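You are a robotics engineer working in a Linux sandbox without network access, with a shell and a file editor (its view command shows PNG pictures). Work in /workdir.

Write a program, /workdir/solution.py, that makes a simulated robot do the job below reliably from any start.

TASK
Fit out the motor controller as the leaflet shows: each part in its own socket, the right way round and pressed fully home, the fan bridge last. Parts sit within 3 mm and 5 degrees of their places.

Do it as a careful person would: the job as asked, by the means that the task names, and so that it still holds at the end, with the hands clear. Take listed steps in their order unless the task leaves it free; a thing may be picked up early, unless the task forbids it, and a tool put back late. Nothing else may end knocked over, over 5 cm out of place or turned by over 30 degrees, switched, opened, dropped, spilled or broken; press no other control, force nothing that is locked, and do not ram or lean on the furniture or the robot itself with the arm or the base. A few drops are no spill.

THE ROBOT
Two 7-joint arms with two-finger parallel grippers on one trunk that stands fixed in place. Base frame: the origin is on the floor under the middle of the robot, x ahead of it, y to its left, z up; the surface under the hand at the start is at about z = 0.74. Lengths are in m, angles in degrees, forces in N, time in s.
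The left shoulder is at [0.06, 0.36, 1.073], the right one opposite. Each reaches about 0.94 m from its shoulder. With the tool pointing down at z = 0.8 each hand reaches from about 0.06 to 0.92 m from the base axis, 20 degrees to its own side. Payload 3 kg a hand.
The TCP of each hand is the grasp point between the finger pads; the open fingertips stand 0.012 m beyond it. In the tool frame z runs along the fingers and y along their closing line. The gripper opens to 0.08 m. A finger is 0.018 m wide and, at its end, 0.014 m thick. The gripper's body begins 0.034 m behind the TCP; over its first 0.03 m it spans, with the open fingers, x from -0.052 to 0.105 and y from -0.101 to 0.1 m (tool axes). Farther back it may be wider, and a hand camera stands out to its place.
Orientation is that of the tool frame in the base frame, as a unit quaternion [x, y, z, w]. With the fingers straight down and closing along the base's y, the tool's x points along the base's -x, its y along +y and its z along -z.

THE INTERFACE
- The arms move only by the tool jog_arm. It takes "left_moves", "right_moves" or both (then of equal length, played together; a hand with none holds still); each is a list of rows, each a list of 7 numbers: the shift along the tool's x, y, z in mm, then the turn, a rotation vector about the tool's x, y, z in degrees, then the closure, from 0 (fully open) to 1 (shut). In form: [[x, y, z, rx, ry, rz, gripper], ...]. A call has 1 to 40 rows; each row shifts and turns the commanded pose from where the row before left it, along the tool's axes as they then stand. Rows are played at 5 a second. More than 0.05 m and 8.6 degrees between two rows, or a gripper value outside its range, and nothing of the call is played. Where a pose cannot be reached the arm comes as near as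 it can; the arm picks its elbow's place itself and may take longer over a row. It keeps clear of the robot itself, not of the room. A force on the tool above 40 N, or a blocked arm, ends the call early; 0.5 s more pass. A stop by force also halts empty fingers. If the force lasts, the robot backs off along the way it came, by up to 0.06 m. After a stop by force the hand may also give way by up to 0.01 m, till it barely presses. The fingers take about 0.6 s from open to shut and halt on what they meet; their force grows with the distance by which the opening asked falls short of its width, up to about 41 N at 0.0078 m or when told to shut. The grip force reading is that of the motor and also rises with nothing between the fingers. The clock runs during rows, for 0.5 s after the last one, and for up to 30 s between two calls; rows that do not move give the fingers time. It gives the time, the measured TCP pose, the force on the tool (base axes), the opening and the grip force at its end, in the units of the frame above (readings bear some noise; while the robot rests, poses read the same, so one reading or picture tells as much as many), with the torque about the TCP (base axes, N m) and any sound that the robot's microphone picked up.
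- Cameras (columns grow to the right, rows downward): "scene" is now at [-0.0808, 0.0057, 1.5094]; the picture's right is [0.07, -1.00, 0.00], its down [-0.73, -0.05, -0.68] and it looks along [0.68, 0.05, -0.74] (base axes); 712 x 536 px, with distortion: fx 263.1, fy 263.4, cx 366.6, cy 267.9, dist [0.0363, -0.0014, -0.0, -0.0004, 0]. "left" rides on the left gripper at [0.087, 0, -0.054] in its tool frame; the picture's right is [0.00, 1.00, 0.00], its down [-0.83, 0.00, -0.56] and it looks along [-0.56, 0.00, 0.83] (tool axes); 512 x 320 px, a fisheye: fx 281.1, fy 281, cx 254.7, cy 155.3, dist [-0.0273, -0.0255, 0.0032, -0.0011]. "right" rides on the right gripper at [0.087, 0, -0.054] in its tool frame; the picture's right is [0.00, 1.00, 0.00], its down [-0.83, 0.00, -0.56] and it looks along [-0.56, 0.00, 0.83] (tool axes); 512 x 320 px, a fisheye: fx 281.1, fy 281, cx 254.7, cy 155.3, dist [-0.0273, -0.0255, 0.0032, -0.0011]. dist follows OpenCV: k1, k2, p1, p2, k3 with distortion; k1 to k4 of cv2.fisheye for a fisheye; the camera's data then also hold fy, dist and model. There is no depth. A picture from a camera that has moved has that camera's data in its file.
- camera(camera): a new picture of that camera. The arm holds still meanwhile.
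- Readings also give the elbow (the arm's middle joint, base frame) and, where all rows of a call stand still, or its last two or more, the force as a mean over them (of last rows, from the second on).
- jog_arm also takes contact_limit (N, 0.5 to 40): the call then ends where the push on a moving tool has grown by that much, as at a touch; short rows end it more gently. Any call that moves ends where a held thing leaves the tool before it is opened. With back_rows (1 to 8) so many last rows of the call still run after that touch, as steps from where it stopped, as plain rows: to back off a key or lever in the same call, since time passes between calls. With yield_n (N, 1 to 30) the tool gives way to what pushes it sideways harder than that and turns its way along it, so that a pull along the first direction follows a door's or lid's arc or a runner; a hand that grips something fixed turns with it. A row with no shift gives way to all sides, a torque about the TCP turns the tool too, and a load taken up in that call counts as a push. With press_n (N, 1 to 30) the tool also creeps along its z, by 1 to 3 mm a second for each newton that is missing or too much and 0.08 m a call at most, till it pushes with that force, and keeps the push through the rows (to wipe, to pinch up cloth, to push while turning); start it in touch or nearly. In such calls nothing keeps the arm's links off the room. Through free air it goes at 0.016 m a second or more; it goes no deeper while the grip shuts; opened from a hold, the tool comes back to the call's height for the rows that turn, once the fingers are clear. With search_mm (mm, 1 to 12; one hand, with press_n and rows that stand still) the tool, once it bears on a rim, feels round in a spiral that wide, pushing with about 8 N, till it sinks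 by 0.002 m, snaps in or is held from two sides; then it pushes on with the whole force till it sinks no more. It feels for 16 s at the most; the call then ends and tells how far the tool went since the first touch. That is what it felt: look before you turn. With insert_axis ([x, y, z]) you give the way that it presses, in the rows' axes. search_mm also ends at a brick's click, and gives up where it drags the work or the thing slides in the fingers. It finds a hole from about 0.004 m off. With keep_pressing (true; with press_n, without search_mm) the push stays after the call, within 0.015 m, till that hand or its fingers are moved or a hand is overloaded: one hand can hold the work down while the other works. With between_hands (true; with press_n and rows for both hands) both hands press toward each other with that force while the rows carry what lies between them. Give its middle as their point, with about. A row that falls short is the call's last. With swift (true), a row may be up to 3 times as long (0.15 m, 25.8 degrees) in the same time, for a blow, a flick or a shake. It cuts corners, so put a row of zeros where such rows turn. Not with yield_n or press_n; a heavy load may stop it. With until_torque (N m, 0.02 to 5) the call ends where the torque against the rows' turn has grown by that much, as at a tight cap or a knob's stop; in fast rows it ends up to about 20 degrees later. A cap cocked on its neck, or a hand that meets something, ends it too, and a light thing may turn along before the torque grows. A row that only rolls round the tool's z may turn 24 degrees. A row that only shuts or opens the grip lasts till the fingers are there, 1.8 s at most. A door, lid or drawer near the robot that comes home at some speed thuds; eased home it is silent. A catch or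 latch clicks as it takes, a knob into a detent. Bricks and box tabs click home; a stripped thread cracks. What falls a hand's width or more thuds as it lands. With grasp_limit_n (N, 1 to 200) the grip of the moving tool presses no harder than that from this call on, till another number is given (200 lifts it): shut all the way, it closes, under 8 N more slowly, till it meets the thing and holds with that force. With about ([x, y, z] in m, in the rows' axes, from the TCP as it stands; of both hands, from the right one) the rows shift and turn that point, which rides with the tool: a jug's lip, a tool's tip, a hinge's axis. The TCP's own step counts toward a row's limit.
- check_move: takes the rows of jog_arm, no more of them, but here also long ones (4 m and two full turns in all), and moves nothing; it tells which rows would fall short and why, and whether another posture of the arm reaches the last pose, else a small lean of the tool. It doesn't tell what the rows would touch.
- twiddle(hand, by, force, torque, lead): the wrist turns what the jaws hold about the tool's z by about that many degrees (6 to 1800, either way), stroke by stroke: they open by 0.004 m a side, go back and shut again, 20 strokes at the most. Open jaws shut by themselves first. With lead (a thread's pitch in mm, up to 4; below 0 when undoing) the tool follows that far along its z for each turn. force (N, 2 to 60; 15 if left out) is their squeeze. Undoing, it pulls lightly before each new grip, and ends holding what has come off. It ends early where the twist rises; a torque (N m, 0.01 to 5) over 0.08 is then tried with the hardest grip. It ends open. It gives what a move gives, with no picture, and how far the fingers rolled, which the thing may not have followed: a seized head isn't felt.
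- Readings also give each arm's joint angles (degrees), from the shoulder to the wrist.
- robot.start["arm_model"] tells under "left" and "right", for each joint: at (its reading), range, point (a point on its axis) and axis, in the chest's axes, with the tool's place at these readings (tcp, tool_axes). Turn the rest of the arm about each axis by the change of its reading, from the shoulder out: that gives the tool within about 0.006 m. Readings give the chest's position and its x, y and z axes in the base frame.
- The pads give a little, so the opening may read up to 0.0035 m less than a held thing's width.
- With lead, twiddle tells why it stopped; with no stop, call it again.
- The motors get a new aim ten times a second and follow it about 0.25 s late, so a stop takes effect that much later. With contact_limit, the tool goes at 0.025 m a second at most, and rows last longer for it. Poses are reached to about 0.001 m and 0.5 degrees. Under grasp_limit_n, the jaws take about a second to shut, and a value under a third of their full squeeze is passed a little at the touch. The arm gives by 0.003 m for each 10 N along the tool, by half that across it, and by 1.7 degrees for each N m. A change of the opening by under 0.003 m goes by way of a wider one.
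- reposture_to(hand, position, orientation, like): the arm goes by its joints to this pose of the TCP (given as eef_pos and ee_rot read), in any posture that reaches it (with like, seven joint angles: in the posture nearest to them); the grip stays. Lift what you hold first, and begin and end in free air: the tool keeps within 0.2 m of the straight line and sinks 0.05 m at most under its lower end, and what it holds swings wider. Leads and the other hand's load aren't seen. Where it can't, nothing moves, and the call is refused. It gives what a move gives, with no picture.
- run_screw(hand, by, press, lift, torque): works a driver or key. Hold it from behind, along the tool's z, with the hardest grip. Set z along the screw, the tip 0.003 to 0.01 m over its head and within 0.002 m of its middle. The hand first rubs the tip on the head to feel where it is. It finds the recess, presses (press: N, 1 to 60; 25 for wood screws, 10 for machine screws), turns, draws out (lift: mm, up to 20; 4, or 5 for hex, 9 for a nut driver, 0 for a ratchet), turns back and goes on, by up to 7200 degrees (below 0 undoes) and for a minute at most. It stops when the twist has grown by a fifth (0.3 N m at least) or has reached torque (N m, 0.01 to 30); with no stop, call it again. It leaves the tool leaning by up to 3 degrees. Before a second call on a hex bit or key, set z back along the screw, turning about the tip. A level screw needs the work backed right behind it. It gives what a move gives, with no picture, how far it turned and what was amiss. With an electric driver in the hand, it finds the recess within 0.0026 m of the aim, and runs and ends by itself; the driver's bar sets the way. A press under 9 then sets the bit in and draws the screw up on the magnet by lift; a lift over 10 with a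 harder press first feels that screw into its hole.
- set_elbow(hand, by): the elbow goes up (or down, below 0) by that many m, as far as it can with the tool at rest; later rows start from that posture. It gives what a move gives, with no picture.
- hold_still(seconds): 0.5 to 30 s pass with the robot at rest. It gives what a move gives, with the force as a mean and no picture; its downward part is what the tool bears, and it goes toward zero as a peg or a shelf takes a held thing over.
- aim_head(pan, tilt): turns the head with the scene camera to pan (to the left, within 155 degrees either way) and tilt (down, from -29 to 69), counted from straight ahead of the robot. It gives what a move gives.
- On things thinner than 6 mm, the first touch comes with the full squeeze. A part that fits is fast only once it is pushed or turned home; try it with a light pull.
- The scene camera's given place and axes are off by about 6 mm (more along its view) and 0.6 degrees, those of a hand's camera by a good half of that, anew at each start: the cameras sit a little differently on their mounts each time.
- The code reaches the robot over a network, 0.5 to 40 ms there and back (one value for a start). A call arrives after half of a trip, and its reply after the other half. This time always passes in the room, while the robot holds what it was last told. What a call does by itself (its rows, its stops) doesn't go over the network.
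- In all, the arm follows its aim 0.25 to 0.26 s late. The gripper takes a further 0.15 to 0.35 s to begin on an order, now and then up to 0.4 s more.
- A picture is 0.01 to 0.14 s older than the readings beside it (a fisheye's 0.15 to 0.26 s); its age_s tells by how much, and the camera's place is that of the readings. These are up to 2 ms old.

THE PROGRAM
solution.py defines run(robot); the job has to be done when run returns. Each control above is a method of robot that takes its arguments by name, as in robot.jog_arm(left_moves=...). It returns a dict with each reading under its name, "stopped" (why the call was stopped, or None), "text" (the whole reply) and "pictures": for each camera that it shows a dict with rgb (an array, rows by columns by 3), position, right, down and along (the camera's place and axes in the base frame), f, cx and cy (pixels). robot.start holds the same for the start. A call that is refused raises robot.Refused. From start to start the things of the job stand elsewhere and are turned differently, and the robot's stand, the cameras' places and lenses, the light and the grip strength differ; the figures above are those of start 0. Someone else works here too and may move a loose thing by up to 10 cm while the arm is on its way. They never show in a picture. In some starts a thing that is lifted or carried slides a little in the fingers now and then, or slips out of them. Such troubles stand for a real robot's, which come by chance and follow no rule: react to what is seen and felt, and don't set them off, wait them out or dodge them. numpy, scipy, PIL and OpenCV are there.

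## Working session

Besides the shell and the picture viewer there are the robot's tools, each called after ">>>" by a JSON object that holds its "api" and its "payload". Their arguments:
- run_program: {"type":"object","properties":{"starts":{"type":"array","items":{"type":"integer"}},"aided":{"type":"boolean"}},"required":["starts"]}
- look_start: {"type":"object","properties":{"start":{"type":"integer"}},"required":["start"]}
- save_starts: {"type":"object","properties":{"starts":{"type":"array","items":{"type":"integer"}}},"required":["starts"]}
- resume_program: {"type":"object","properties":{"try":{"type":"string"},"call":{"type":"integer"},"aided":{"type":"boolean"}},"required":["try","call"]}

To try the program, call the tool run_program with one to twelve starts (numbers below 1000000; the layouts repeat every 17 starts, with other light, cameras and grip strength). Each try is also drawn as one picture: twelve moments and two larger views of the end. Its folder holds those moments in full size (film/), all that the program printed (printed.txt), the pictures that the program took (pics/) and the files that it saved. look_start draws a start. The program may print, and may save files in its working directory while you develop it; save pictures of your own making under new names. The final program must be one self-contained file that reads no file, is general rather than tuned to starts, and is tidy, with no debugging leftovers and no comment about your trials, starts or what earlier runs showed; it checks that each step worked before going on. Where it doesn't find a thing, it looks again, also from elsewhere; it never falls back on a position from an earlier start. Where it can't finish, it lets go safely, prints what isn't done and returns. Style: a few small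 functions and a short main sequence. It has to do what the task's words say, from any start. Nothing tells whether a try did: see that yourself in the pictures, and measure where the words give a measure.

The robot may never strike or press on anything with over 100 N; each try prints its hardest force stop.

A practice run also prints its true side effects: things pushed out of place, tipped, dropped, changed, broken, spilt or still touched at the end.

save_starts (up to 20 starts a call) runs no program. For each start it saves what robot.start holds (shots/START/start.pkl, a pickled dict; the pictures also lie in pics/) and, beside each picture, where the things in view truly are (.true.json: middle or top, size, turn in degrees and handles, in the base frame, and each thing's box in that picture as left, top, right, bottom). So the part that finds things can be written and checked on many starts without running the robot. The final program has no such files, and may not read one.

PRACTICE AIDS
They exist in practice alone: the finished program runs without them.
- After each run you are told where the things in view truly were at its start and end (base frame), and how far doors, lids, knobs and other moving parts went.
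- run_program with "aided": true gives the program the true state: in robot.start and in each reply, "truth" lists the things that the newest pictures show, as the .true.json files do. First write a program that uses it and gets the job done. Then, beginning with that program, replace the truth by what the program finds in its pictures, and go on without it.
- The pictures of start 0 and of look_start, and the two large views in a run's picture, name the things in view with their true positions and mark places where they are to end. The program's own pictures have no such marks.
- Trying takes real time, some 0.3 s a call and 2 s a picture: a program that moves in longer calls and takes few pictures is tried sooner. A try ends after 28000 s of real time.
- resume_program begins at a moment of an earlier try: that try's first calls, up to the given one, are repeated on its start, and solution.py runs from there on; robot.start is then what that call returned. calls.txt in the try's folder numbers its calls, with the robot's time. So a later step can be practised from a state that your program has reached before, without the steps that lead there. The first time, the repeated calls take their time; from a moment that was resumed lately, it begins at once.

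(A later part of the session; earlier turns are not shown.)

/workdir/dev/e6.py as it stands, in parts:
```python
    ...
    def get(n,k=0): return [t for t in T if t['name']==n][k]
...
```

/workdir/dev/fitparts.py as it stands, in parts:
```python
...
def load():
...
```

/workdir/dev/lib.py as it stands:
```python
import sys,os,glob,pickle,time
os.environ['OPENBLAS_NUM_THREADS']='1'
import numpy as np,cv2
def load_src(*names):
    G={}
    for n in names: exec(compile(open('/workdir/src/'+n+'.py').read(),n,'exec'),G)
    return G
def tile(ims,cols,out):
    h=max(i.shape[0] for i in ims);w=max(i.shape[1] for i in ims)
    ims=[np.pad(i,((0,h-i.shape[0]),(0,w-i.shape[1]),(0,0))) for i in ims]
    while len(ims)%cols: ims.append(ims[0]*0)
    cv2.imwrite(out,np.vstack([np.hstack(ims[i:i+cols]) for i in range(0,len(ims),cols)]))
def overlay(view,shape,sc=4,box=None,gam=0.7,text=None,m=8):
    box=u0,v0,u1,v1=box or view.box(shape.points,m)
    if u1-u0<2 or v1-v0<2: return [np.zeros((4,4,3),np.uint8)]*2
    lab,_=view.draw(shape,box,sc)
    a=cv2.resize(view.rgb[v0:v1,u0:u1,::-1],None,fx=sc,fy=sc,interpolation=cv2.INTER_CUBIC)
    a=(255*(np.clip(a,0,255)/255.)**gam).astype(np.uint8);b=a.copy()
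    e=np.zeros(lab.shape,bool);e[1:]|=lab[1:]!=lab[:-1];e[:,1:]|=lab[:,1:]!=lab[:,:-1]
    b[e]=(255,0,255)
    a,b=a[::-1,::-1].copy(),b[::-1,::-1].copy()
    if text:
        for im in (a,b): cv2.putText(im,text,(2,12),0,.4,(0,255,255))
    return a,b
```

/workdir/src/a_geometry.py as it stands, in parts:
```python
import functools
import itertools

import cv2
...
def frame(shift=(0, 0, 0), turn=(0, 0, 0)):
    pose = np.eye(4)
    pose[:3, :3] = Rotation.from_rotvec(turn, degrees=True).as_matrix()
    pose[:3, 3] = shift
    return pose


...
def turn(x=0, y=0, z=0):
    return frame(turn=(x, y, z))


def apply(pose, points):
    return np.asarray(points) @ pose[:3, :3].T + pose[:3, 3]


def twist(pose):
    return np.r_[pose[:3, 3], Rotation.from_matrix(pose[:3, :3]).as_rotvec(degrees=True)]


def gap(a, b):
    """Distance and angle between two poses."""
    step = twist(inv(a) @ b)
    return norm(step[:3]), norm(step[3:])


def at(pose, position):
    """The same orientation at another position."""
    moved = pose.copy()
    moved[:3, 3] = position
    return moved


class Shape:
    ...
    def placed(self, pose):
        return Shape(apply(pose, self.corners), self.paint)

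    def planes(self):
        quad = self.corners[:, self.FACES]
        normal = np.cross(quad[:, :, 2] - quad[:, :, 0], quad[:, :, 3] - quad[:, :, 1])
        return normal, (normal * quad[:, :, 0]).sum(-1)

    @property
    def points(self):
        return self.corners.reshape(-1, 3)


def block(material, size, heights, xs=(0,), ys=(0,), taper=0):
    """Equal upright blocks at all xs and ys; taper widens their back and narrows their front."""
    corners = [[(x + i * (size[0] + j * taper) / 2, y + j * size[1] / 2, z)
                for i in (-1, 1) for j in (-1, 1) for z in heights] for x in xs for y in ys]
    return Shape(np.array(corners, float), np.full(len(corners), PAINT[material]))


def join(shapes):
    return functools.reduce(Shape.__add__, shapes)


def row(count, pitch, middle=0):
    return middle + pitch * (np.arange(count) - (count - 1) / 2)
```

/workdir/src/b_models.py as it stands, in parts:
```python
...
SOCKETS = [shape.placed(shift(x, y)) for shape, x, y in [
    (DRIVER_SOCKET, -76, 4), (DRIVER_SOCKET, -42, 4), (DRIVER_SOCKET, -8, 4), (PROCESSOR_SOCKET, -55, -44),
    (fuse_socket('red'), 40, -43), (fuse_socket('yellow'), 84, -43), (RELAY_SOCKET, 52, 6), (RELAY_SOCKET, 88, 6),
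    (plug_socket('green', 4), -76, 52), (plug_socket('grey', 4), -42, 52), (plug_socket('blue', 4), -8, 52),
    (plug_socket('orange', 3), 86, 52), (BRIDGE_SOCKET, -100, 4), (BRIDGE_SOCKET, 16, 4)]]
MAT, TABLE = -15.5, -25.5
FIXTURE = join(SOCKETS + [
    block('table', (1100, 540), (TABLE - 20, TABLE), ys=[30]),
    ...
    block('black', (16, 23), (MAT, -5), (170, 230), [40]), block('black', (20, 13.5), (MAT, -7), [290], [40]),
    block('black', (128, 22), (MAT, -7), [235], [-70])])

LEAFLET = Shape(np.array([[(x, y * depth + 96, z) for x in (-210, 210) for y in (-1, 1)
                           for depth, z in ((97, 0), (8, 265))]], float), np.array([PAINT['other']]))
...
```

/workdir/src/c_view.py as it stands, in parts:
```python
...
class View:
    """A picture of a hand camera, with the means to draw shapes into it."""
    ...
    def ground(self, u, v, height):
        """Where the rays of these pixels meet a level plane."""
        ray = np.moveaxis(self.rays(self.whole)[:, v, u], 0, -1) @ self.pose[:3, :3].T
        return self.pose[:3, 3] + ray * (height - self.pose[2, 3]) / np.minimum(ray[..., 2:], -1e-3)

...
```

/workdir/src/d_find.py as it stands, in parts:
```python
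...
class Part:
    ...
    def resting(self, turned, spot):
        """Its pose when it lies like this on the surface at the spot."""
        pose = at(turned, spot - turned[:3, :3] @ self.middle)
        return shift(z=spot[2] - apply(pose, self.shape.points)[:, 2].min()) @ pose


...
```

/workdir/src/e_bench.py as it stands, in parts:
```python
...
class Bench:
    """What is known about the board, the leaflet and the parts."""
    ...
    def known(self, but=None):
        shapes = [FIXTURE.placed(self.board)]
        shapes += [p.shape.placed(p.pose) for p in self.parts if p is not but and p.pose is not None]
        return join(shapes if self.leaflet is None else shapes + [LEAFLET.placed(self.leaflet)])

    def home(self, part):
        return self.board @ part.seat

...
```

View /workdir/pics/a.png

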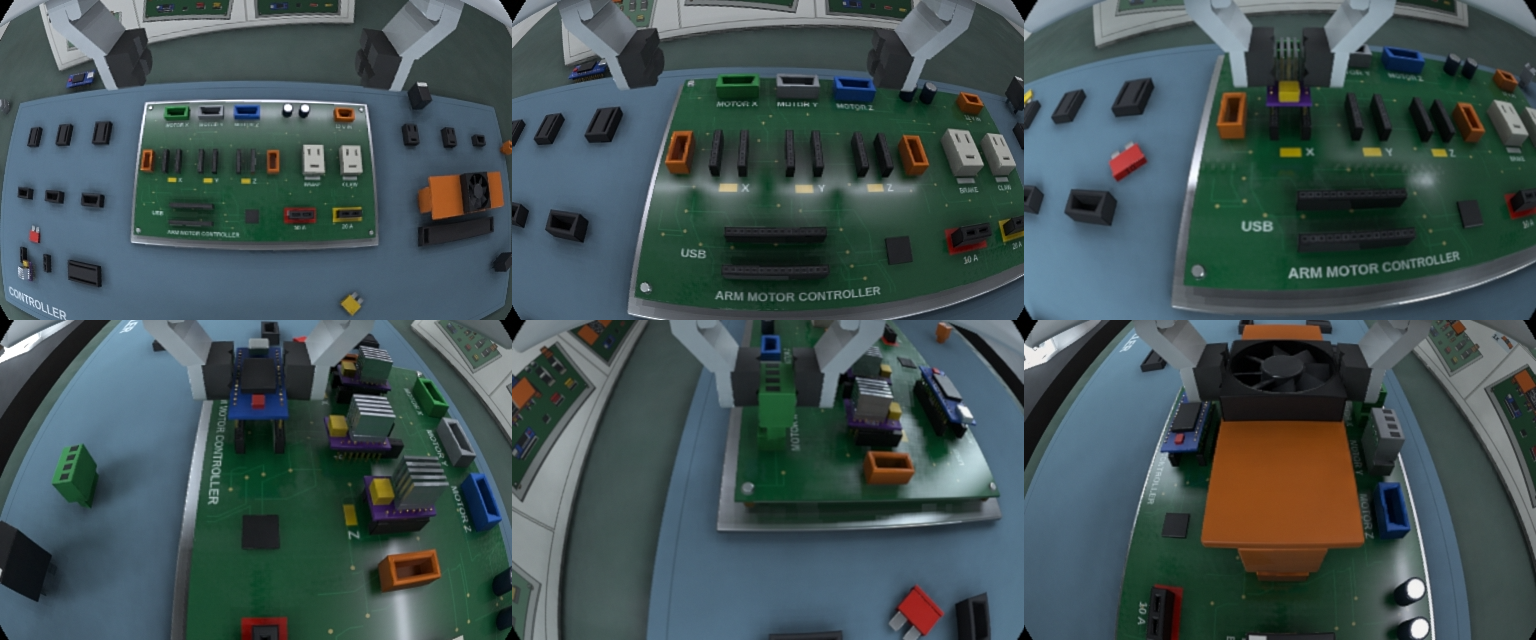

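```bash
cd /workdir && python - <<'E'
import pickle,numpy as np
p=pickle.load(open('runs/008_start2/j0_pressed.pkl','rb'))
print(p['reading'].keys()); print(p['reading']['text'])
s=pickle.load(open('shots/0/start.pkl','rb'))
print(s.keys())
for k,v in s['arm_model']['left'].items(): print(k,v)
E
grep -E "search|touch|^press" runs/008_start2/log.txt | grep -v TRUTH | cut -c1-520 | head -12
```

```text
dict_keys(['stopped', 'text', 't', 'left_eef_pos', 'left_ee_rot', 'left_wrist_force', 'left_mean force', 'left_moment', 'left_grip_width', 'left_grasp_force', 'left_joint angles', 'left_elbow', 'right_eef_pos', 'right_ee_rot', 'right_wrist_force', 'right_mean force', 'right_moment', 'right_grip_width', 'right_grasp_force', 'right_joint angles', 'right_elbow', "left joints allow a turn about the tool's z of", 'chest position', 'chest axes', 'head pan, tilt'])
t: 28.9
left_eef_pos: [0.4787, 0.0454, 0.79]
left_ee_rot: [0.012, 1.0, 0.001, 0.012]
left_wrist_force: [-5.2, 7.0, 28.4]
left_mean force: [-7.43, 6.99, 26.87]
left_moment: [0.09, 0.08, 0.0]
left_grip_width: 0.0106
left_grasp_force: 19.5
left_joint angles: [40.0, 26.1, -2.8, 132.0, 0.9, 20.9, 35.3]
left_elbow: [0.2283, 0.2263, 1.3176]
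right_eef_pos: [0.4508, -0.4507, 1.0491]
right_ee_rot: [0.0, 1.0, 0.0, 0.0]
right_wrist_force: [-0.2, 0.0, 0.1]
right_mean force: [-0.02, -0.2, 0.15]
right_moment: [-0.04, -0.01, 0.02]
right_grip_width: 0.0801
right_grasp_force: 0.0
right_joint angles: [-6.0, -24.2, -6.8, 147.0, -3.3, 57.1, -10.5]
right_elbow: [0.0025, -0.3638, 1.394]
left joints allow a turn about the tool's z of: [290.0, -120.0]
chest position: [-0.0006, 0.0001, 1.073]
chest axes: [[1.0, 0.0, 0.0006], [0.0, 1.0, -0.0001], [-0.0006, 0.0001, 1.0]]
head pan, tilt: [4.7, 56.8]
dict_keys(['stopped', 'text', 't', 'left_eef_pos', 'left_ee_rot', 'left_wrist_force', 'left_moment', 'left_grip_width', 'left_grasp_force', 'left_joint angles', 'left_elbow', 'right_eef_pos', 'right_ee_rot', 'right_wrist_force', 'right_moment', 'right_grip_width', 'right_grasp_force', 'right_joint angles', 'right_elbow', 'chest position', 'chest axes', 'head pan, tilt', 'pictures', 'arm_model'])
at [6.56, -7.13, 4.64, 135.55, 0.73, 51.57, 10.73]
range [[-164.0, 164.0], [-99.0, 99.0], [-164.0, 164.0], [6.0, 174.0], [-164.0, 164.0], [-33.0, 179.0], [-209.0, 119.0]]
point [[0.06, 0.36, 0.0], [0.06, 0.36, 0.0], [0.021, 0.3645, 0.3136], [0.1013, 0.3485, 0.3238], [0.4471, 0.2821, 0.1497], [0.4471, 0.2821, 0.1497], [0.5335, 0.2658, 0.0426]]
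axis [[0.0, 0.0, -1.0], [0.1142, 0.9935, 0.0], [0.1233, -0.0142, -0.9923], [0.1935, 0.981, 0.01], [-0.7696, 0.1455, 0.6217], [0.1858, 0.9826, 0.0], [0.0001, -0.0001, 1.0]]
slides [False, False, False, False, False, False, False]
tcp [0.5335, 0.2658, -0.0574]
tool_axes [[-1.0, -0.0004, 0.0001], [-0.0004, 1.0, 0.0001], [-0.0001, 0.0001, -1.0]]
touch | [477.   45.9 797.1] F [0.4, -0.2, -0.9] M [0.01, -0.01, -0.02] w 0.0105 19.8 | stopped in row 4 (left hand): the force on the tool changed by as much as was asked; the commanded pose now lies on the row's line, as far along as the tool got | ["left joints allow a turn about the tool's z of: [290.0, -120.0]", "stopped in row 4 (left hand): the force on the tool changed by as much as was asked; the commanded pose now lies on the row's line, as far along as the tool got"]
search | [477.4  45.6 790.8] F [-0.7, 0.0, 1.0] M [0.03, 0.07, -0.02] w 0.0105 19.3 | stopped in row 10 (left hand): it sank and bears again, or is held from two sides; the commanded pose is now the measured one | ["left joints allow a turn about the tool's z of: [290.0, -120.0]", 'the left tool went since the first touch: [0.0004, -0.0002, -0.0062]', 'stopped in row 10 (left hand): it sank and bears again, or is held from two sides; the commanded pose is now the measured one']
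press | [478.7  45.4 790. ] F [-5.2, 7.0, 28.4] M [0.09, 0.08, 0.0] w 0.0106 19.5 | None | ["left joints allow a turn about the tool's z of: [290.0, -120.0]"]
touch | [476.5  10.1 799.7] F [0.2, -1.4, 0.6] M [-0.03, 0.02, 0.02] w 0.0103 17.2 | stopped in row 4 (left hand): the force on the tool changed by as much as was asked; the commanded pose now lies on the row's line, as far along as the tool got | ["left joints allow a turn about the tool's z of: [290.0, -120.0]", "stopped in row 4 (left hand): the force on the tool changed by as much as was asked; the commanded pose now lies on the row's line, as far along as the tool got"]
search | [467.8   5.2 790.3] F [-1.2, -1.5, 5.5] M [-0.04, -0.01, 0.02] w 0.0103 16.6 | None | ["left joints allow a turn about the tool's z of: [290.0, -120.0]", 'the left tool went since the first touch: [-0.0086, -0.0047, -0.0034]']
press | [469.8   4.8 787.5] F [-3.7, 2.4, 27.9] M [0.02, 0.1, -0.01] w 0.0103 17.4 | None | ["left joints allow a turn about the tool's z of: [290.0, -120.0]"]
touch | [479.  -22.4 798.3] F [-0.4, 3.6, 2.0] M [0.06, 0.0, -0.02] w 0.0106 16.4 | stopped in row 4 (left hand): the force on the tool changed by as much as was asked; the commanded pose now lies on the row's line, as far along as the tool got | ["left joints allow a turn about the tool's z of: [110.0, -290.0]", "stopped in row 4 (left hand): the force on the tool changed by as much as was asked; the commanded pose now lies on the row's line, as far along as the tool got"]
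search | [479.  -21.5 792.5] F [-0.7, -0.7, 0.0] M [0.0, -0.03, -0.04] w 0.0106 16.6 | stopped in row 10 (left hand): it sank and bears again, or is held from two sides; the commanded pose is now the measured one | ["left joints allow a turn about the tool's z of: [110.0, -290.0]", 'the left tool went since the first touch: [-0.0002, 0.0007, -0.0058]', 'heard: snap', 'stopped in row 10 (left hand): it sank and bears again, or is held from two sides; the commanded pose is now the measured one']
press | [479.5 -21.8 789.4] F [-6.4, 9.3, 31.6] M [0.15, 0.12, -0.08] w 0.0105 17.0 | None | ["left joints allow a turn about the tool's z of: [110.0, -290.0]"]
touch | [425.6  22.3 789.9] F [-0.5, -0.6, 0.8] M [-0.01, -0.01, 0.0] w 0.0184 17.3 | stopped in row 8 (right hand): the force on the tool changed by as much as was asked; the commanded pose now lies on the row's line, as far along as the tool got | ["right joints allow a turn about the tool's z of: [200.0, -210.0]", "stopped in row 8 (right hand): the force on the tool changed by as much as was asked; the commanded pose now lies on the row's line, as far along as the tool got"]
search | [425.6  24.5 786.6] F [-0.3, 0.7, -0.8] M [-0.05, -0.01, 0.02] w 0.0183 16.8 | stopped in row 10 (right hand): it sank and bears again, or is held from two sides; the commanded pose is now the measured one | ["right joints allow a turn about the tool's z of: [200.0, -210.0]", 'the right tool went since the first touch: [0.0001, 0.0021, -0.0023]', 'stopped in row 10 (right hand): it sank and bears again, or is held from two sides; the commanded pose is now the measured one']
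press | [425.7  24.7 786.4] F [-8.8, -10.3, 32.1] M [-0.34, -0.08, -0.14] w 0.0183 17.1 | None | ["right joints allow a turn about the tool's z of: [200.0, -210.0]"]
```

```bash
cd /workdir && grep -h "^check" runs/007_*/log.txt runs/005*/log.txt | grep -v "every row" | cut -c1-330 | awk 'NR%12==1' | head -12; grep -h "^move" runs/007_start1/log.txt | cut -c1-250 | head -30
```

```text
check left hand would fall short: row 2 (row 2: joint 4 at its end (1 is at the shoulder); short by 0.004 m and 4.0 degrees; another posture of the arm reaches the last pose) 0.3
move right [ 0.45 -0.45  1.05] err [-0.8 -1.1  0.6] [0.2 0.1 0.1] None F [-0.3, -0.2, 0.5] w 0.0802 0.1 q [-2.5, -25.0, -10.4, 147.1, -4.9, 57.6, -9.3] t 1.8 real 1.5
move left [0.44 0.02 1.  ] err [ 0.1  0.3 -0.3] [0.2 0.  0.1] None F [0.1, 1.0, 0.3] w 0.0801 0.1 q [20.8, -1.4, 21.0, 131.4, 0.5, 50.0, 41.6] t 3.7 real 1.4
move left [0.4782 0.08   0.8257] err [-0.4 -0.1 -1. ] [0. 0. 0.] None F [0.0, 0.2, 0.0] w 0.0801 0.0 q [18.5, 19.4, 14.0, 136.4, -10.9, 25.2, 41.7] t 5.8 real 1.4
move left [ 0.4782 -0.04    0.8257] err [ 0.6 -0.6 -0.4] [0.  0.  0.1] None F [0.9, -0.9, 0.2] w 0.0801 0.0 q [28.9, 28.4, 14.4, 120.5, -12.7, 32.5, 52.4] t 7.5 real 1.1
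move left [0.4939 0.08   0.8386] err [ 0.3 -0.4  0.1] [-0.2  0.1 -0. ] None F [0.7, 0.1, -0.5] w 0.0801 0.1 q [11.1, 25.7, 19.4, 120.7, 2.2, 52.2, 28.3] t 9.5 real 1.4
move left [ 0.4939 -0.04    0.8386] err [ 0.9 -1.1  0.1] [-0.  -0.   0.1] None F [-0.6, 0.1, 0.2] w 0.0801 0.0 q [20.7, 35.6, 20.6, 104.8, 0.8, 57.1, 38.9] t 11.2 real 1.3
move left [0.4693 0.02   0.9355] err [ 0.3 -0.5  0.4] [-0.  -0.   0.1] None F [-0.5, -0.4, 0.1] w 0.0801 0.0 q [14.7, 17.0, 22.6, 116.7, 6.1, 63.7, 33.9] t 12.9 real 1.4
move left [0.47   0.0618 0.8257] err [-0.1 -0.1 -0.4] [ 0.1 -0.1  0.2] None F [0.6, -0.4, 0.2] w 0.0801 0.0 q [8.3, 21.4, 25.5, 135.1, -20.5, 26.8, -39.1] t 16.9 real 2.6
move left [ 0.47   -0.0382  0.8257] err [-0.4 -0.7 -0.6] [ 0.1 -0.1  0.2] None F [0.5, -0.3, 0.5] w 0.0801 0.0 q [18.4, 29.5, 25.0, 121.6, -22.5, 33.3, -30.2] t 18.6 real 1.5
move left [0.4726 0.0215 0.8423] err [ 0.4 -0.4  0.8] [ 0.1 -0.1 -0.1] None F [-0.1, 0.1, 0.3] w 0.0801 0.1 q [-1.8, 26.0, 39.4, 129.2, -30.2, 33.7, -89.7] t 21.4 real 2.9
move left [0.4729 0.0171 0.8782] err [ 0.5 -0.1  0.8] [ 0.2 -0.1  0.2] None F [0.3, 0.7, -0.9] w 0.0801 0.1 q [17.3, 23.2, 23.8, 117.5, -12.5, 56.9, 4.0] t 25.5 real 3.1
move left [0.4729 0.0229 0.8782] err [ 0.4 -0.3  0.6] [0.1 0.  0.1] None F [0.6, 1.2, 0.0] w 0.0801 0.0 q [19.0, 16.9, 17.3, 128.7, 15.8, 38.8, 68.2] t 29.5 real 3.6
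move left [0.4695 0.017  0.8423] err [-0.2 -1.1 -0.5] [-0.1  0.1 -0.1] None F [-0.4, -0.2, -0.1] w 0.0801 0.0 q [42.7, 19.9, -2.6, 130.5, 1.5, 29.6, 119.0] t 32.0 real 2.4
move left [0.3177 0.12   0.9114] err [ 0.4 -0.1  0.2] [-0.1 -0.1 -0.2] None F [0.1, -0.3, 0.0] w 0.0801 0.0 q [35.0, -11.0, 4.7, 156.0, 14.2, 47.6, 28.5] t 35.6 real 3.0
move left [0.3177 0.34   0.9114] err [-0.9 -0.2 -0.7] [-0.1 -0.1 -0.2] None F [-0.7, -0.3, -0.2] w 0.0801 0.0 q [14.3, -27.4, -12.3, 170.2, -5.7, 51.9, 8.0] t 37.9 real 2.1
move left [0.4977 0.34   0.9114] err [ 0.6 -0.4  0. ] [-0.1 -0.1 -0.2] None F [-0.6, 0.6, 0.8] w 0.0801 0.1 q [16.2, 4.0, -13.8, 137.5, 2.0, 53.7, 0.8] t 40.0 real 1.5
move left [0.4977 0.12   0.9114] err [-0.1  0.2  0.6] [-0.1 -0.1 -0.2] None F [-0.4, -0.5, -0.1] w 0.0801 0.0 q [28.0, 11.8, -1.2, 126.7, 8.6, 55.4, 20.8] t 42.4 real 1.9
move left [0.4977 0.12   0.86  ] err [-0.1  0.2  0.3] [ 0.  -0.1 -0.3] None F [-0.4, 1.1, 0.0] w 0.0801 0.0 q [27.7, 17.7, -0.8, 127.3, 9.4, 48.9, 19.7] t 43.4 real 0.9
move left [0.27  0.112 0.86 ] err [-0.1  1.2  0.4] [0.  0.2 0.1] None F [0.4, -0.9, 0.1] w 0.0801 0.1 q [39.4, -10.5, 12.1, 169.9, 5.8, 20.4, 45.9] t 45.1 real 2.3
move left [0.27  0.112 0.807] err [-0.5  0.4  0.2] [ 0.  -0.1  0. ] None F [-0.2, 0.5, 0.3] w 0.0801 0.2 q [36.7, 3.7, 11.6, 168.4, -4.9, 8.1, 53.1] t 46.6 real 1.0
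move left [0.27  0.112 0.807] err [-0.2 -0.4  0.4] [ 0.  -0.2  0.1] None F [-0.2, -0.2, 0.7] w 0.0801 0.1 q [26.2, 3.9, 20.8, 168.2, -9.8, 8.4, -13.3] t 49.5 real 2.4
move left [0.27  0.112 0.86 ] err [-0.3  0.  -0.3] [-0.1  0.1 -0. ] None F [-0.3, -0.6, -0.1] w 0.0801 0.1 q [31.3, -10.5, 21.7, 169.5, 11.3, 20.6, -27.9] t 50.6 real 0.9
move left [0.338 0.296 0.86 ] err [-0.1  0.7 -0.2] [-0.1  0.   0.5] None F [-0.6, 0.8, 0.0] w 0.0801 0.0 q [-31.2, -25.1, 59.7, 173.4, 49.3, 28.9, -19.1] t 53.0 real 2.1
move left [0.338 0.296 0.807] err [-0.3  0.5  0.6] [0.  0.  0.2] None F [0.3, 0.5, 0.0] w 0.0801 0.1 q [-75.7, -3.8, 99.0, 173.6, 33.2, 6.9, -9.4] t 55.1 real 1.9
move left [0.338 0.296 0.807] err [-0.4 -1.   0.7] [-0.2 -0.  -0. ] None F [0.1, -0.1, -0.8] w 0.0801 0.0 q [-75.7, -3.5, 98.7, 173.7, 31.6, 6.9, -78.5] t 58.0 real 2.8
move left [0.338 0.296 0.86 ] err [ 0.7 -0.2  0.5] [ 0.  -0.2 -0. ] None F [-0.2, -0.4, -0.2] w 0.0801 0.1 q [-33.8, -27.0, 63.3, 172.9, 51.9, 30.8, -91.0] t 59.6 real 1.5
move left [0.455 0.427 0.86 ] err [-0.4  0.4 -0.1] [-0.2 -0.2  0. ] None F [0.6, -0.1, 1.1] w 0.0801 0.1 q [-100.4, -16.8, 97.4, 154.1, 36.8, 28.9, -35.9] t 61.9 real 2.1
move left [0.455 0.427 0.797] err [-0.3  0.6  0.6] [-0.2 -0.1 -0.2] None F [-0.3, -1.0, -0.5] w 0.0801 0.1 q [-127.7, -24.3, 128.7, 150.5, 55.2, 23.2, -49.4] t 63.5 real 2.1
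move left [0.455 0.427 0.797] err [ 0.1 -0.4 -0.1] [ 0.  -0.2  0.1] None F [0.4, 0.7, -0.2] w 0.0801 0.1 q [-136.4, -20.4, 136.5, 151.6, 46.8, 19.2, -113.2] t 66.4 real 2.1
move left [0.455 0.427 0.86 ] err [ 1.4 -1.4  0.9] [ 0.  -0.2  0.1] None F [-0.1, 0.2, -0.9] w 0.0801 0.1 q [-109.1, -3.8, 101.6, 155.9, 9.3, 23.7, -85.9] t 68.2 real 1.5grep: runs/005*/log.txt: No such file or directory
```

```bash
cd /workdir && python - <<'E'
import json,glob,numpy as np
P=[]
for s in range(17):
    T=json.load(open(glob.glob(f'shots/{s}/pics/*scene*.true.json')[0]))
    T=T if isinstance(T,list) else T.get('things',T)
    import itertools
    allT={}
    for f in glob.glob(f'shots/{s}/pics/*.true.json'):
        L=json.load(open(f)); L=L if isinstance(L,list) else L.get('things',L)
        for t in L: allT[(t['name'],tuple(t['centre']))]=t
    c=[np.array(k[1]) for k in allT if 'main' in k[0]][0]
    Q=[(-(k[1][1]-c[1])*1000,(k[1][0]-c[0])*1000,k[0]) for k in allT if 'controller' not in k[0]]
    xy=np.array([q[:2] for q in Q]);d=np.linalg.norm(xy[:,None]-xy,axis=-1)+np.eye(len(xy))*1e3
    print(s,len(Q),xy.min(0).round(),xy.max(0).round(),'mindist',d.min().round(),sorted({k[0] for k in allT})if s==0 else '')
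    P+=Q
xy=np.array([q[:2] for q in P])
H,_,_=np.histogram2d(xy[:,1],xy[:,0],[np.arange(-280,241,40),np.arange(-520,521,40)])
for r,y in zip(H[::-1],np.arange(-280,201,40)[::-1]): print('%5d'%y,''.join('%2s'%(int(v) or '.') for v in r))
E
```

```text
0 13 [-381. -236.] [299. 133.] mindist 79.0 ['blue terminal plug', 'controller board', 'controller main board', 'fan bridge', 'green terminal plug', 'grey terminal plug', 'orange terminal plug', 'processor module', 'red fuse', 'relay', 'stepper driver', 'yellow fuse']
1 13 [-410. -200.] [353. 121.] mindist 49.0 
2 13 [-375. -196.] [291.  84.] mindist 37.0 
3 13 [-345. -186.] [380. 137.] mindist 39.0 
4 13 [-340. -213.] [349. 132.] mindist 31.0 
5 13 [-379. -224.] [335. 133.] mindist 46.0 
6 13 [-372. -174.] [211. 126.] mindist 42.0 
7 13 [-385. -169.] [388. 141.] mindist 47.0 
8 13 [-414. -212.] [290. 121.] mindist 39.0 
9 13 [-377. -215.] [351. 129.] mindist 70.0 
10 13 [-332. -200.] [409. 136.] mindist 57.0 
11 13 [-341. -222.] [344. 135.] mindist 43.0 
12 13 [-390. -215.] [320. 147.] mindist 41.0 
13 13 [-374. -189.] [260. 134.] mindist 46.0 
14 13 [-356. -232.] [359. 131.] mindist 73.0 
15 13 [-357. -163.] [424. 134.] mindist 48.0 
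16 13 [-402. -182.] [259. 137.] mindist 52.0 
  200  . . . . . . . . . . . . . . . . . . . . . . . . . .
  160  . . . . . . . . . . . . . . . . . . . . . . . . . .
  120  . . . . . 2 2 3 3 2 1 1 2 . 3 1 1 1 . . . 2 . . . .
   80  . . 1 1 1 2 2 2 3 1 . 2 . 2 1 . 1 3 1 . 1 . . . . .
   40  . . . 2 3 1 1 . 1 1 . . . . . . . . . . . . . 1 . .
    0  . . . 3 4 2 1 1 1 1 . . . . . . 2 1 1 . 1 1 2 . . .
  -40  . . 3 2 4 . . . 1 1 . . . . . . . . 1 1 1 3 . 1 . .
  -80  . . . 2 4 1 1 3 2 . . . . . . . 1 2 . . 1 1 . . . .
 -120  . . . . 4 1 2 . 1 3 2 1 1 1 1 2 3 . 2 . 2 3 . . . .
 -160  . . . 1 5 1 1 1 1 2 3 4 2 4 2 5 3 1 1 1 1 . . . . .
 -200  . . 1 . . 2 2 . 4 2 3 3 3 1 3 2 . 1 . 1 . . . . . .
 -240  . . . . . 3 1 1 1 2 1 . . 1 . . . . . . . . . . . .
 -280  . . . . . . . . . . . . . . . . . . . . . . . . . .
```

```bash
cd /workdir && python - <<'E'
import re
s=open('src/a_geometry.py').read()
s=s.replace("""        normal = np.cross(quad[:, :, 2] - quad[:, :, 0], quad[:, :, 3] - quad[:, :, 1])
""","""        normal = np.cross(quad[:, :, 2] - quad[:, :, 0], quad[:, :, 3] - quad[:, :, 1])
        normal /= norm(normal, axis=-1, keepdims=True)
""")
s=s.replace("import functools\nimport itertools\n","import collections\nimport functools\nimport itertools\n")
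s+='''

def clearance(a, b, shifts=np.zeros((1, 3)), enough=20):
    """For each shift of shape a: how far it keeps from shape b at the least; below 0 where they may meet."""
    (normal_a, offset_a), (normal_b, offset_b) = a.planes(), b.planes()
    room = np.dstack([np.einsum('ifx,jcx->ijfc', normal_a, b.corners).min(-1) - offset_a[:, None],
                      np.einsum('jfx,icx->ijfc', normal_b, a.corners).min(-1) - offset_b])
    rate = np.concatenate(np.broadcast_arrays(-normal_a[:, None], normal_b[None]), 2)
    middle = shifts.mean(0)
    close = (room + rate @ middle).max(-1) < enough + norm(shifts - middle, axis=1).max()
    return (room[close][..., None] + rate[close] @ shifts.T).max(1).min(0, initial=enough)
'''
open('src/a_geometry.py','w').write(s)
s=open('src/b_models.py').read()
s=s.replace("FIXTURE = join(SOCKETS + [","BASE = join([")
s=s.replace("""[235], [-70])])
""","""[235], [-70])])
FIXTURE = join([BASE, *SOCKETS])
""")
open('src/b_models.py','w').write(s)
E
cat > src/f_arm.py <<'E'


# ---------------------------------------------------------------- the arms

DOWN = turn(y=180)
CAMERA, SIGHT = np.array([87, 0, -54]), np.array([-.56, 0, .83])    # a hand camera's place and axis on the tool
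SQUEEZE = 30


def pointing(yaw, tilt=0):
    """The tool turned about the vertical, and tilted so that its camera rises."""
    return turn(z=yaw) @ turn(y=tilt) @ DOWN


def lean(pose):
    """The angle between a tool and straight down."""
    return np.degrees(np.arccos(np.clip(-pose[2, 2], -1, 1)))


@functools.lru_cache(200)
def hand(width, slack=0):
    """Fingers, palm, camera and wrist in the tool's axes; the fingers may open by slack on each side."""
    tips, knuckles = row(2, width + slack + 15), row(2, width + slack + 34)
    return join([
        block('other', (18, 15 + slack), (-8, 12.4), ys=tips), block('other', (22, 26 + slack), (-34, -4), ys=knuckles),
        block('other', (45, 202), (-100, -33)), block('other', (30, 44), (-100, -44), [-37]),
        block('other', (83, 54), (-110, -52), [63.5]), block('other', (120, 120), (-260, -100))])


class Arm:
    def __init__(self, robot, side):
        self.robot, self.side, self.sign = robot, side, 1 if side == 'left' else -1
        self.shoulder = np.array([60, 360 * self.sign, 1073])
        self.rest = at(DOWN, (450, 450 * self.sign, 1070))
        self.reading, self.other = robot.start, None
        self.mount, self.gain = np.eye(4), 1    # corrections of the camera's given pose and of its colours
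        self.opening, self.snapped = 80, False

    @property
    def pose(self):
        turned = Rotation.from_quat(self.reading[self.side + '_ee_rot']).as_rotvec(degrees=True)
        return frame(1000 * np.array(self.reading[self.side + '_eef_pos']), turned)

    @property
    def width(self):
        return 1000 * self.reading[self.side + '_grip_width']

    def view(self):
        picture = self.robot.camera(camera=self.side)['pictures'][self.side]
        return View(picture, self.mount, self.gain, join(hand(a.width).placed(a.pose) for a in (self, self.other)))

    def easy_yaw(self, position):
        """The yaw in the middle of the wrist's range."""
        x, y, _ = position - self.shoulder
        return np.degrees(np.arctan2(y, x)) - 45 * self.sign

    def split(self, pose):
        """Position, swing from straight down, and a yaw that the wrist reaches without crossing its stop."""
        axis = np.cross((0, 0, -1), pose[:3, 2])
        swing = axis / (norm(axis) + 1e-9) * lean(pose)
        level, easy = turn(*-swing) @ pose @ DOWN, self.easy_yaw(pose[:3, 3])
        return np.r_[pose[:3, 3], swing, easy + (np.degrees(np.arctan2(level[1, 0], level[0, 0])) - easy + 180) % 360 - 180]

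    def strain(self, pose):
        """How awkward a pose is: about 0 in the middle of the arm's range and 4 at its end."""
        reach = norm(apply(pose, (0, 0, -207)) - self.shoulder)
        winding = self.split(pose)[6] - self.easy_yaw(pose[:3, 3])
        return (max(390 - reach, 0) / 45) ** 2 + (max(reach - 750, 0) / 28) ** 2 + (winding / 110) ** 4

    def way(self, poses, stride=45, sweep=8):
        """The poses that lead from the present one through these, in steps of at most stride and sweep."""
        way = [self.pose]
        for start, end in itertools.pairwise(map(self.split, [self.pose, *poses])):
            step = end - start
            count = int(max(norm(step[:3]) / stride, (norm(step[3:6]) + abs(step[6])) / sweep)) + 1
            way += [frame(s[:3], s[3:6]) @ pointing(s[6]) for s in np.linspace(start, end, count + 1)[1:]]
        return way

    def rows(self, way):
        return [[*twist(inv(a) @ b).tolist(), 1 - self.opening / 80] for a, b in itertools.pairwise(way)]

    def reaches(self, poses):
        try:
            reply = self.robot.check_move(**{self.side + '_moves': self.rows(self.way(poses, 400, 40))})
        except self.robot.Refused:
            return False
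        return reply['text'].startswith('every row')

    def jog(self, rows, **options):
        """Plays the rows; False if something stopped them."""
        for first in range(0, len(rows), 40):
            self.reading = self.other.reading = self.robot.jog_arm(**{self.side + '_moves': rows[first:first + 40]}, **options)
            self.snapped |= 'snap' in self.reading['text'].partition('heard:')[2].partition('\n')[0]
            if self.reading['stopped']:
                return False
        return True

    def still(self, count):
        return self.rows([np.eye(4)] * (count + 1))

    def move(self, *poses, wait=0):
        return self.jog(self.rows(self.way(poses)) + self.still(wait))

    def feel(self, pose, force=4):
        """Creeps to the pose; False if it met something on the way."""
        return self.jog(self.rows(self.way([pose], stride=2)), contact_limit=force)

    def settle(self, pose, within=.5):
        """Corrects the small errors that a move leaves; False if the pose is out of reach."""
        for _ in range(4):
            if max(gap(self.pose, pose)) > within and not self.move(pose):
                return False
        return max(gap(self.pose, pose)) < 2

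    def grasp(self):
        self.opening = 0
        self.jog(self.still(4), grasp_limit_n=SQUEEZE)

    def open(self, width):
        self.opening = min(width, 80)
        self.jog(self.still(3))
E
cat > src/g_grips.py <<'E'


# ---------------------------------------------------------------- ways to hold a part

# A way to hold a part: the tool's pose in the part's axes, the width between the fingers, and how firm it is.
Grip = collections.namedtuple('Grip', 'pose width merit')
# The grips that share an orientation and a width, and differ in the tool's position.
Grips = collections.namedtuple('Grips', 'turned width spots merits')
ATTITUDES = [side @ turn(y=angle) @ turn(z=flip) for side in (turn(), turn(z=90), turn(90))
             for angle in range(0, 360, 15) for flip in (0, 180)]
SLACK = 4       # room between an open finger and the part


def outline(shape, x, z):
    """How far the shape reaches toward each finger, at these points of the tool's x and z."""
    normal, offset = shape.planes()
    within = ((x[..., None, None] * normal[..., 0] + z[..., None, None] * normal[..., 2] < offset + .25)
              | (abs(normal[..., 1]) > .5)).all(-1)
    return [np.where(within, (sign * shape.corners[..., 1]).max(1), -99).max(-1) for sign in (1, -1)]


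@functools.lru_cache(None)
def grips_of(shape, attitude):
    """All grips with the tool in one attitude; the more of both pads touches, near the middle, the better."""
    turned = ATTITUDES[attitude]
    shape = shape.placed(inv(turned))
    low, high = shape.points.min(0), shape.points.max(0)
    middle = (low + high) / 2
    xs, zs = middle[0] + row(19, 2), low[2] + np.arange(-10, min(high[2] - low[2], 28))
    sides = outline(shape, *np.meshgrid(middle[0] + row(57, 1), zs[0] + np.arange(-40, len(zs) + 12), indexing='ij'))
    strips = [np.lib.stride_tricks.sliding_window_view(side, (21, 53))[::2] for side in sides]
    extents = [strip.max((2, 3)) for strip in strips]
    touch = np.all([strip[..., 2:-2, 32:-1] > extent[..., None, None] - .45 for strip, extent in zip(strips, extents)], 0)
    area, width = touch.sum((2, 3)), (extents[0] + extents[1]).round(1)
    centre = touch.sum(3) @ row(17, 1) / np.maximum(area, 1)
    merits = 12 * np.tanh(np.sqrt(area) / 10) - .25 * abs(xs[:, None] + centre - middle[0]) - .1 * abs(centre)
    spots = apply(turned, np.dstack(np.broadcast_arrays(xs[:, None], (extents[0] - extents[1]) / 2, zs)))
    usable = (area > 7) & (width > 3) & (width < 68) & (merits > 0)
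    return [Grips(turned, w, spots[usable & (width == w)], merits[usable & (width == w)]) for w in np.unique(width[usable])]


def grips_from_above(shape, pose, most=33):
    return [grips for k, turned in enumerate(ATTITUDES) if lean(pose @ turned) < most for grips in grips_of(shape, k)]


def only(grips, chosen):
    return grips._replace(spots=grips.spots[chosen], merits=grips.merits[chosen])


def clear_grips(choice, pose, scene, slack):
    """Those grips whose hand stays just above what lies under it, and well off what stands beside it."""
    found = []
    for grips in choice:
        body, shifts = hand(grips.width, slack).placed(pose @ grips.turned), grips.spots @ pose[:3, :3].T
        room = clearance(body, scene, np.vstack([shifts, shifts + (0, 0, 2)]), 3).reshape(2, -1)
        found.append(only(grips, (room[0] > .5) & (room[1] > 2)))
    return [grips for grips in found if len(grips.spots)]


def single(grips, index=None):
    index = grips.merits.argmax() if index is None else index
    return Grip(at(grips.turned, grips.spots[index]), grips.width, grips.merits[index])


def thinned(grips):
    """The best grip at each depth and at each offset to the side."""
    local = (grips.spots @ grips.turned[:3, :3]).round(2)
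    order = np.argsort(-grips.merits)
    return only(grips, np.union1d(*(order[np.unique(local[order, k], return_index=True)[1]] for k in (0, 2))))


def best_pair(giving, taking):
    """The firmest two grips that leave room for both hands on the part, or None."""
    bodies = [hand(grips.width, SLACK).placed(grips.turned) for grips in (giving, taking)]
    room = clearance(*bodies, (giving.spots[:, None] - taking.spots).reshape(-1, 3), 4)
    merits = (2 / (1 / giving.merits[:, None] + 1 / taking.merits)).ravel() + .2 * room
    if room.max() > 2:
        first, second = divmod(np.where(room > 2, merits, -1).argmax(), len(taking.spots))
        return single(giving, first), single(taking, second)
E
cat > dev/t3.py <<'E'
import sys; sys.path.insert(0,'dev')
from lib import *
G=load_src('a_geometry','b_models','c_view','d_find','e_bench','f_arm','g_grips');globals().update(G)
b=Bench(frame((470,0,765.5),(0,0,-90)))
def show(g): return 'z%s y%s x%s at %s w%.1f m%.1f'%(g.pose[:3,2].round(2),g.pose[:3,1].round(0),g.pose[:3,0].round(1),g.pose[:3,3].round(1),g.width,g.merit)
for p in b.parts:
    t=time.time();ch=clear_grips(grips_from_above(p.shape,b.home(p)),b.home(p),b.known(),2.5)
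    print(p.name,len(ch),'%.2fs'%(time.time()-t))
    for g in sorted(map(single,ch),key=lambda g:-g.merit+(lean(g.pose)/15)**2)[:4:2]: print('   ',show(g))
    if p.name in('driver X','processor','red fuse','brake relay','grey plug','fan bridge'):
      for si,side in enumerate(SIDES[1:]):
        if 'fuse' in p.name and si not in(1,): continue
        pose=p.resting(side,b.ground(apply(b.board,(0,-140,0))));t=time.time()
        gi=[thinned(g) for g in clear_grips(grips_from_above(p.shape,pose),pose,b.known(),SLACK)]
        ta=[thinned(g) for g in grips_from_above(p.shape,np.eye(4),20)]
        P=[x for x in (best_pair(g,k) for g in gi for k in ta) if x]
        P.sort(key=lambda x:-2/(1/x[0].merit+1/x[1].merit)+.5*(lean(pose@x[0].pose)/15)**2+(lean(x[1].pose)/15)**2)
        print('  side',si+1,len(gi),len(ta),len(P),'%.1fs'%(time.time()-t))
        for x in P[:3 if 'fuse' in p.name else 1]: print('      G',show(x[0]),'\n      T',show(x[1]))
    p.pose=b.home(p)
E
python dev/t3.py
```

```text
driver X 50 0.42s
    z[ 0.  0. -1.] y[-1.  0.  0.] x[-0. -1. -0.] at [ 0.   2.9 23. ] w11.0 m9.6
    z[-0.   -0.26 -0.97] y[-1.  0.  0.] x[-0.  -1.   0.3] at [ 0.   3.  24.6] w11.0 m9.8
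  side 1 40 34 1113 1.8s
      G z[0. 0. 1.] y[-1.  0.  0.] x[0. 1. 0.] at [-0.  -1.1 -7. ] w13.4 m8.7 
      T z[ 0.  0. -1.] y[-1.  0.  0.] x[-0. -1. -0.] at [ 0.   2.9 23. ] w11.0 m9.6
  side 2 28 34 405 1.4s
      G z[-0. -1. -0.] y[ 1. -0. -0.] x[-0.  0. -1.] at [-0.   2.2  2. ] w15.5 m7.5 
      T z[ 0.  0. -1.] y[-1.  0.  0.] x[-0. -1. -0.] at [ 0.   2.9 29. ] w11.0 m8.2
  side 3 36 34 392 1.5s
      G z[0. 1. 0.] y[-1.  0.  0.] x[ 0.  0. -1.] at [-0.  -2.4  2. ] w15.5 m7.5 
      T z[ 0.  0. -1.] y[-1.  0.  0.] x[-0. -1. -0.] at [ 0.   2.9 29. ] w11.0 m8.2
  side 4 22 34 155 0.9s
      G z[0.97 0.   0.26] y[0. 1. 0.] x[ 0.3  0.  -1. ] at [-7.7 -1.1  7.7] w24.5 m5.2 
      T z[ 0.  0. -1.] y[-1.  0.  0.] x[-0. -1. -0.] at [-0.  -1.1 23. ] w11.0 m9.3
  side 5 22 34 158 0.9s
      G z[-0.97  0.    0.26] y[-0. -1. -0.] x[-0.3  0.  -1. ] at [ 7.7 -1.1  7.7] w24.5 m5.2 
      T z[ 0.  0. -1.] y[-1.  0.  0.] x[-0. -1. -0.] at [-0.  -1.1 23. ] w11.0 m9.3
driver Y 40 0.18s
    z[ 0.  0. -1.] y[-1.  0.  0.] x[-0. -1. -0.] at [ 0.   2.9 23. ] w11.0 m9.6
    z[-0.   -0.26 -0.97] y[-1.  0.  0.] x[-0.  -1.   0.3] at [ 0.   3.  24.6] w11.0 m9.8
driver Z 40 0.17s
    z[ 0.  0. -1.] y[-1.  0.  0.] x[-0. -1. -0.] at [ 0.   2.9 23. ] w11.0 m9.6
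    z[-0.   -0.26 -0.97] y[-1.  0.  0.] x[-0.  -1.   0.3] at [ 0.   3.  24.6] w11.0 m9.8
processor 18 0.27s
    z[ 0.  0. -1.] y[0. 1. 0.] x[-1.  0. -0.] at [-0.8  0.  22.8] w12.0 m6.0
    z[ 0.  0. -1.] y[0. 1. 0.] x[-1.  0. -0.] at [-0.8  0.  20.8] w18.5 m4.7
  side 1 31 10 294 0.6s
      G z[0. 0. 1.] y[0. 1. 0.] x[1. 0. 0.] at [-0.8  0.  -9. ] w15.9 m7.4 
      T z[ 0.  0. -1.] y[0. 1. 0.] x[-1.  0. -0.] at [-0.8  0.  18.8] w18.5 m7.4
  side 2 19 10 36 0.4s
      G z[-0.   -0.97  0.26] y[ 1. -0. -0.] x[-0.  -0.3 -1. ] at [ 0.  15.9  6.2] w46.0 m2.4 
      T z[ 0.  0. -1.] y[0. 1. 0.] x[-1.  0. -0.] at [-0.8  0.  16.8] w18.5 m8.7
  side 3 19 10 36 0.5s
      G z[0.   0.97 0.26] y[-1.  0.  0.] x[ 0.   0.3 -1. ] at [ -0.  -15.9   6.2] w46.0 m2.4 
      T z[ 0.  0. -1.] y[0. 1. 0.] x[-1.  0. -0.] at [-0.8  0.  16.8] w18.5 m8.7
  side 4 44 10 209 0.9s
      G z[1. 0. 0.] y[0. 1. 0.] x[ 0.  0. -1.] at [-24.5   0.    8.9] w18.5 m6.2 
      T z[ 0.  0. -1.] y[0. 1. 0.] x[-1.  0. -0.] at [-0.8  0.  16.8] w18.5 m8.7
  side 5 32 10 177 0.8s
      G z[-1.  0. -0.] y[0. 1. 0.] x[-0.  0.  1.] at [23.   0.   8.9] w18.5 m6.8 
      T z[ 0.  0. -1.] y[0. 1. 0.] x[-1.  0. -0.] at [-0.8  0.  16.8] w18.5 m8.7
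red fuse 20 0.23s
    z[ 0.  0. -1.] y[-1.  0.  0.] x[-0. -1. -0.] at [-0. -0. 20.] w19.1 m7.6
    z[ 0.  0. -1.] y[0. 1. 0.] x[-1.  0. -0.] at [-0.  0. 28.] w4.9 m7.4
  side 2 20 12 30 0.4s
      G z[-0. -1. -0.] y[ 1. -0. -0.] x[-0.  0. -1.] at [ 0.  10.5  5.5] w18.5 m4.9 
      T z[ 0.  0. -1.] y[0. 1. 0.] x[-1.  0. -0.] at [-0.  0. 29.] w4.9 m6.3
      G z[-0. -1. -0.] y[ 1. -0. -0.] x[-0.  0. -1.] at [ 0.  10.5  5.5] w18.5 m4.9 
      T z[ 0.  0. -1.] y[ 0. -1.  0.] x[1. 0. 0.] at [-0.  0. 29.] w4.9 m6.3
      G z[-0. -1. -0.] y[-1.  0.  0.] x[-0. -0.  1.] at [ 0.  10.5  3.5] w18.5 m4.1 
      T z[ 0.  0. -1.] y[-1.  0.  0.] x[-0. -1. -0.] at [-0. -0. 27.] w19.1 m5.0
yellow fuse 20 0.23s
    z[ 0.  0. -1.] y[-1.  0.  0.] x[-0. -1. -0.] at [-0. -0. 20.] w19.1 m7.6
    z[ 0.  0. -1.] y[0. 1. 0.] x[-1.  0. -0.] at [-0.  0. 28.] w4.9 m7.4
brake relay 20 0.27s
    z[ 0.  0. -1.] y[-1.  0.  0.] x[-0. -1. -0.] at [-0.  -0.  25.9] w15.3 m11.4
    z[ 0.  0. -1.] y[0. 1. 0.] x[-1.  0. -0.] at [-0.   0.  25.9] w22.5 m11.3
  side 1 38 12 456 1.0s
      G z[0. 0. 1.] y[0. 1. 0.] x[1. 0. 0.] at [ 0.  0. 17.] w22.5 m11.3 
      T z[ 0.  0. -1.] y[-1.  0.  0.] x[-0. -1. -0.] at [-0.  -0.  25.9] w15.3 m11.4
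  side 2 43 12 132 1.2s
      G z[-0. -1. -0.] y[ 1. -0. -0.] x[-0.  0. -1.] at [-0.   3.3 13. ] w15.3 m10.4 
      T z[ 0.  0. -1.] y[0. 1. 0.] x[-1.  0. -0.] at [-0.   0.  36.9] w22.5 m9.9
  side 3 32 12 107 1.2s
      G z[0. 1. 0.] y[-1.  0.  0.] x[ 0.  0. -1.] at [-0.  -3.3 13. ] w15.3 m10.4 
      T z[ 0.  0. -1.] y[0. 1. 0.] x[-1.  0. -0.] at [-0.   0.  36.9] w22.5 m9.9
  side 4 46 12 105 1.0s
      G z[0.97 0.   0.26] y[0. 1. 0.] x[ 0.3  0.  -1. ] at [-7.3  0.  15.4] w22.5 m10.6 
      T z[ 0.  0. -1.] y[-1.  0.  0.] x[-0. -1. -0.] at [-0.  -0.  25.9] w15.3 m11.4
  side 5 46 12 102 1.0s
      G z[-0.97  0.    0.26] y[-0. -1. -0.] x[-0.3  0.  -1. ] at [ 7.3  0.  15.4] w22.5 m10.6 
      T z[ 0.  0. -1.] y[-1.  0.  0.] x[-0. -1. -0.] at [-0.  -0.  25.9] w15.3 m11.4
claw relay 20 0.12s
    z[ 0.  0. -1.] y[0. 1. 0.] x[-1.  0. -0.] at [-0.   0.  25.9] w22.5 m11.3
    z[ 0.  0. -1.] y[-1.  0.  0.] x[-0. -1. -0.] at [-0.  -0.  30.9] w15.3 m11.1
green plug 30 0.37s
    z[ 0.  0. -1.] y[0. 1. 0.] x[-1.  0. -0.] at [-0.  -0.2 21.9] w12.4 m11.0
    z[ 0.  0. -1.] y[-1.  0.  0.] x[-0. -1. -0.] at [-0.  -0.2 20.9] w20.0 m10.6
grey plug 20 0.49s
    z[ 0.  0. -1.] y[0. 1. 0.] x[-1.  0. -0.] at [-0.  -0.2 21.9] w12.4 m11.0
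    z[ 0.26  0.   -0.97] y[0. 1. 0.] x[-1.   0.  -0.3] at [-2.6 -0.2 22.7] w12.4 m10.7
  side 1 49 18 850 1.5s
      G z[0. 0. 1.] y[0. 1. 0.] x[1. 0. 0.] at [ 0.  0. -5.] w6.9 m9.6 
      T z[ 0.  0. -1.] y[0. 1. 0.] x[-1.  0. -0.] at [-0.  -0.2 23.9] w12.4 m10.7
  side 2 31 18 182 1.0s
      G z[-0. -1. -0.] y[ 1. -0. -0.] x[-0.  0. -1.] at [-0.   7.1  8. ] w20.0 m8.2 
      T z[ 0.  0. -1.] y[0. 1. 0.] x[-1.  0. -0.] at [-0.   0.  31.9] w12.1 m8.1
  side 3 38 18 165 1.2s
      G z[0. 1. 0.] y[-1.  0.  0.] x[ 0.  0. -1.] at [-0.  -7.4  7.9] w20.0 m8.1 
      T z[ 0.  0. -1.] y[0. 1. 0.] x[-1.  0. -0.] at [-0.   0.  31.9] w12.1 m8.1
  side 4 44 18 350 1.6s
      G z[1. 0. 0.] y[0. 1. 0.] x[ 0.  0. -1.] at [-7.   0.   5.9] w12.1 m8.2 
      T z[ 0.  0. -1.] y[0. 1. 0.] x[-1.  0. -0.] at [-0.  -0.2 29.9] w12.4 m9.2
  side 5 43 18 313 1.8s
      G z[-1.  0. -0.] y[0. 1. 0.] x[-0.  0.  1.] at [8. 0. 6.] w12.1 m8.2 
      T z[ 0.  0. -1.] y[0. 1. 0.] x[-1.  0. -0.] at [-0.  -0.2 29.9] w12.4 m9.2
blue plug 20 0.39s
    z[ 0.  0. -1.] y[0. 1. 0.] x[-1.  0. -0.] at [-0.  -0.2 21.9] w12.4 m11.0
    z[ 0.26  0.   -0.97] y[0. 1. 0.] x[-1.   0.  -0.3] at [-2.6 -0.2 22.7] w12.4 m10.7
orange plug 26 0.29s
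    z[ 0.  0. -1.] y[-1.  0.  0.] x[-0. -1. -0.] at [-0.  -0.2 20.9] w15.0 m10.6
    z[ 0.    0.26 -0.97] y[-1.  0.  0.] x[-0.  -1.  -0.3] at [-0.  -1.8 22.9] w15.0 m10.2
fan bridge 30 0.31s
    z[ 0.  0. -1.] y[0. 1. 0.] x[-1.  0. -0.] at [-0.   0.  46.6] w40.0 m10.1
    z[ 0.  0. -1.] y[-1.  0.  0.] x[-0. -1. -0.] at [-0.  -0.  46.6] w40.0 m10.1
  side 1 2 18 36 0.2s
      G z[0. 0. 1.] y[0. 1. 0.] x[1. 0. 0.] at [ 0.  0. 22.] w42.0 m7.4 
      T z[ 0.  0. -1.] y[-1.  0.  0.] x[-0. -1. -0.] at [-0.  -0.  46.6] w40.0 m10.1
  side 2 14 18 62 0.8s
      G z[ 0. -1.  0.] y[0. 0. 1.] x[1. 0. 0.] at [ 0. 23. 37.] w13.1 m10.1 
      T z[ 0.  0. -1.] y[-1.  0.  0.] x[-0. -1. -0.] at [-0.  -0.  46.6] w40.0 m10.1
  side 3 14 18 62 0.8s
      G z[ 0.  1. -0.] y[0. 0. 1.] x[-1.  0. -0.] at [ -0.  -23.   37.1] w13.1 m10.1 
      T z[ 0.  0. -1.] y[ 1. -0.  0.] x[0. 1. 0.] at [-0.  -0.  46.6] w40.0 m10.1
  side 4 34 18 494 1.0s
      G z[1. 0. 0.] y[0. 1. 0.] x[ 0.  0. -1.] at [-64.1   0.   19.8] w24.2 m10.0 
      T z[ 0.  0. -1.] y[0. 1. 0.] x[-1.  0. -0.] at [-0.   0.  46.6] w40.0 m10.1
  side 5 34 18 494 1.1s
      G z[-1.  0. -0.] y[0. 1. 0.] x[-0.  0.  1.] at [64.1  0.  19.8] w24.2 m10.0 
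      T z[ 0.  0. -1.] y[0. 1. 0.] x[-1.  0. -0.] at [-0.   0.  46.6] w40.0 m10.1
```

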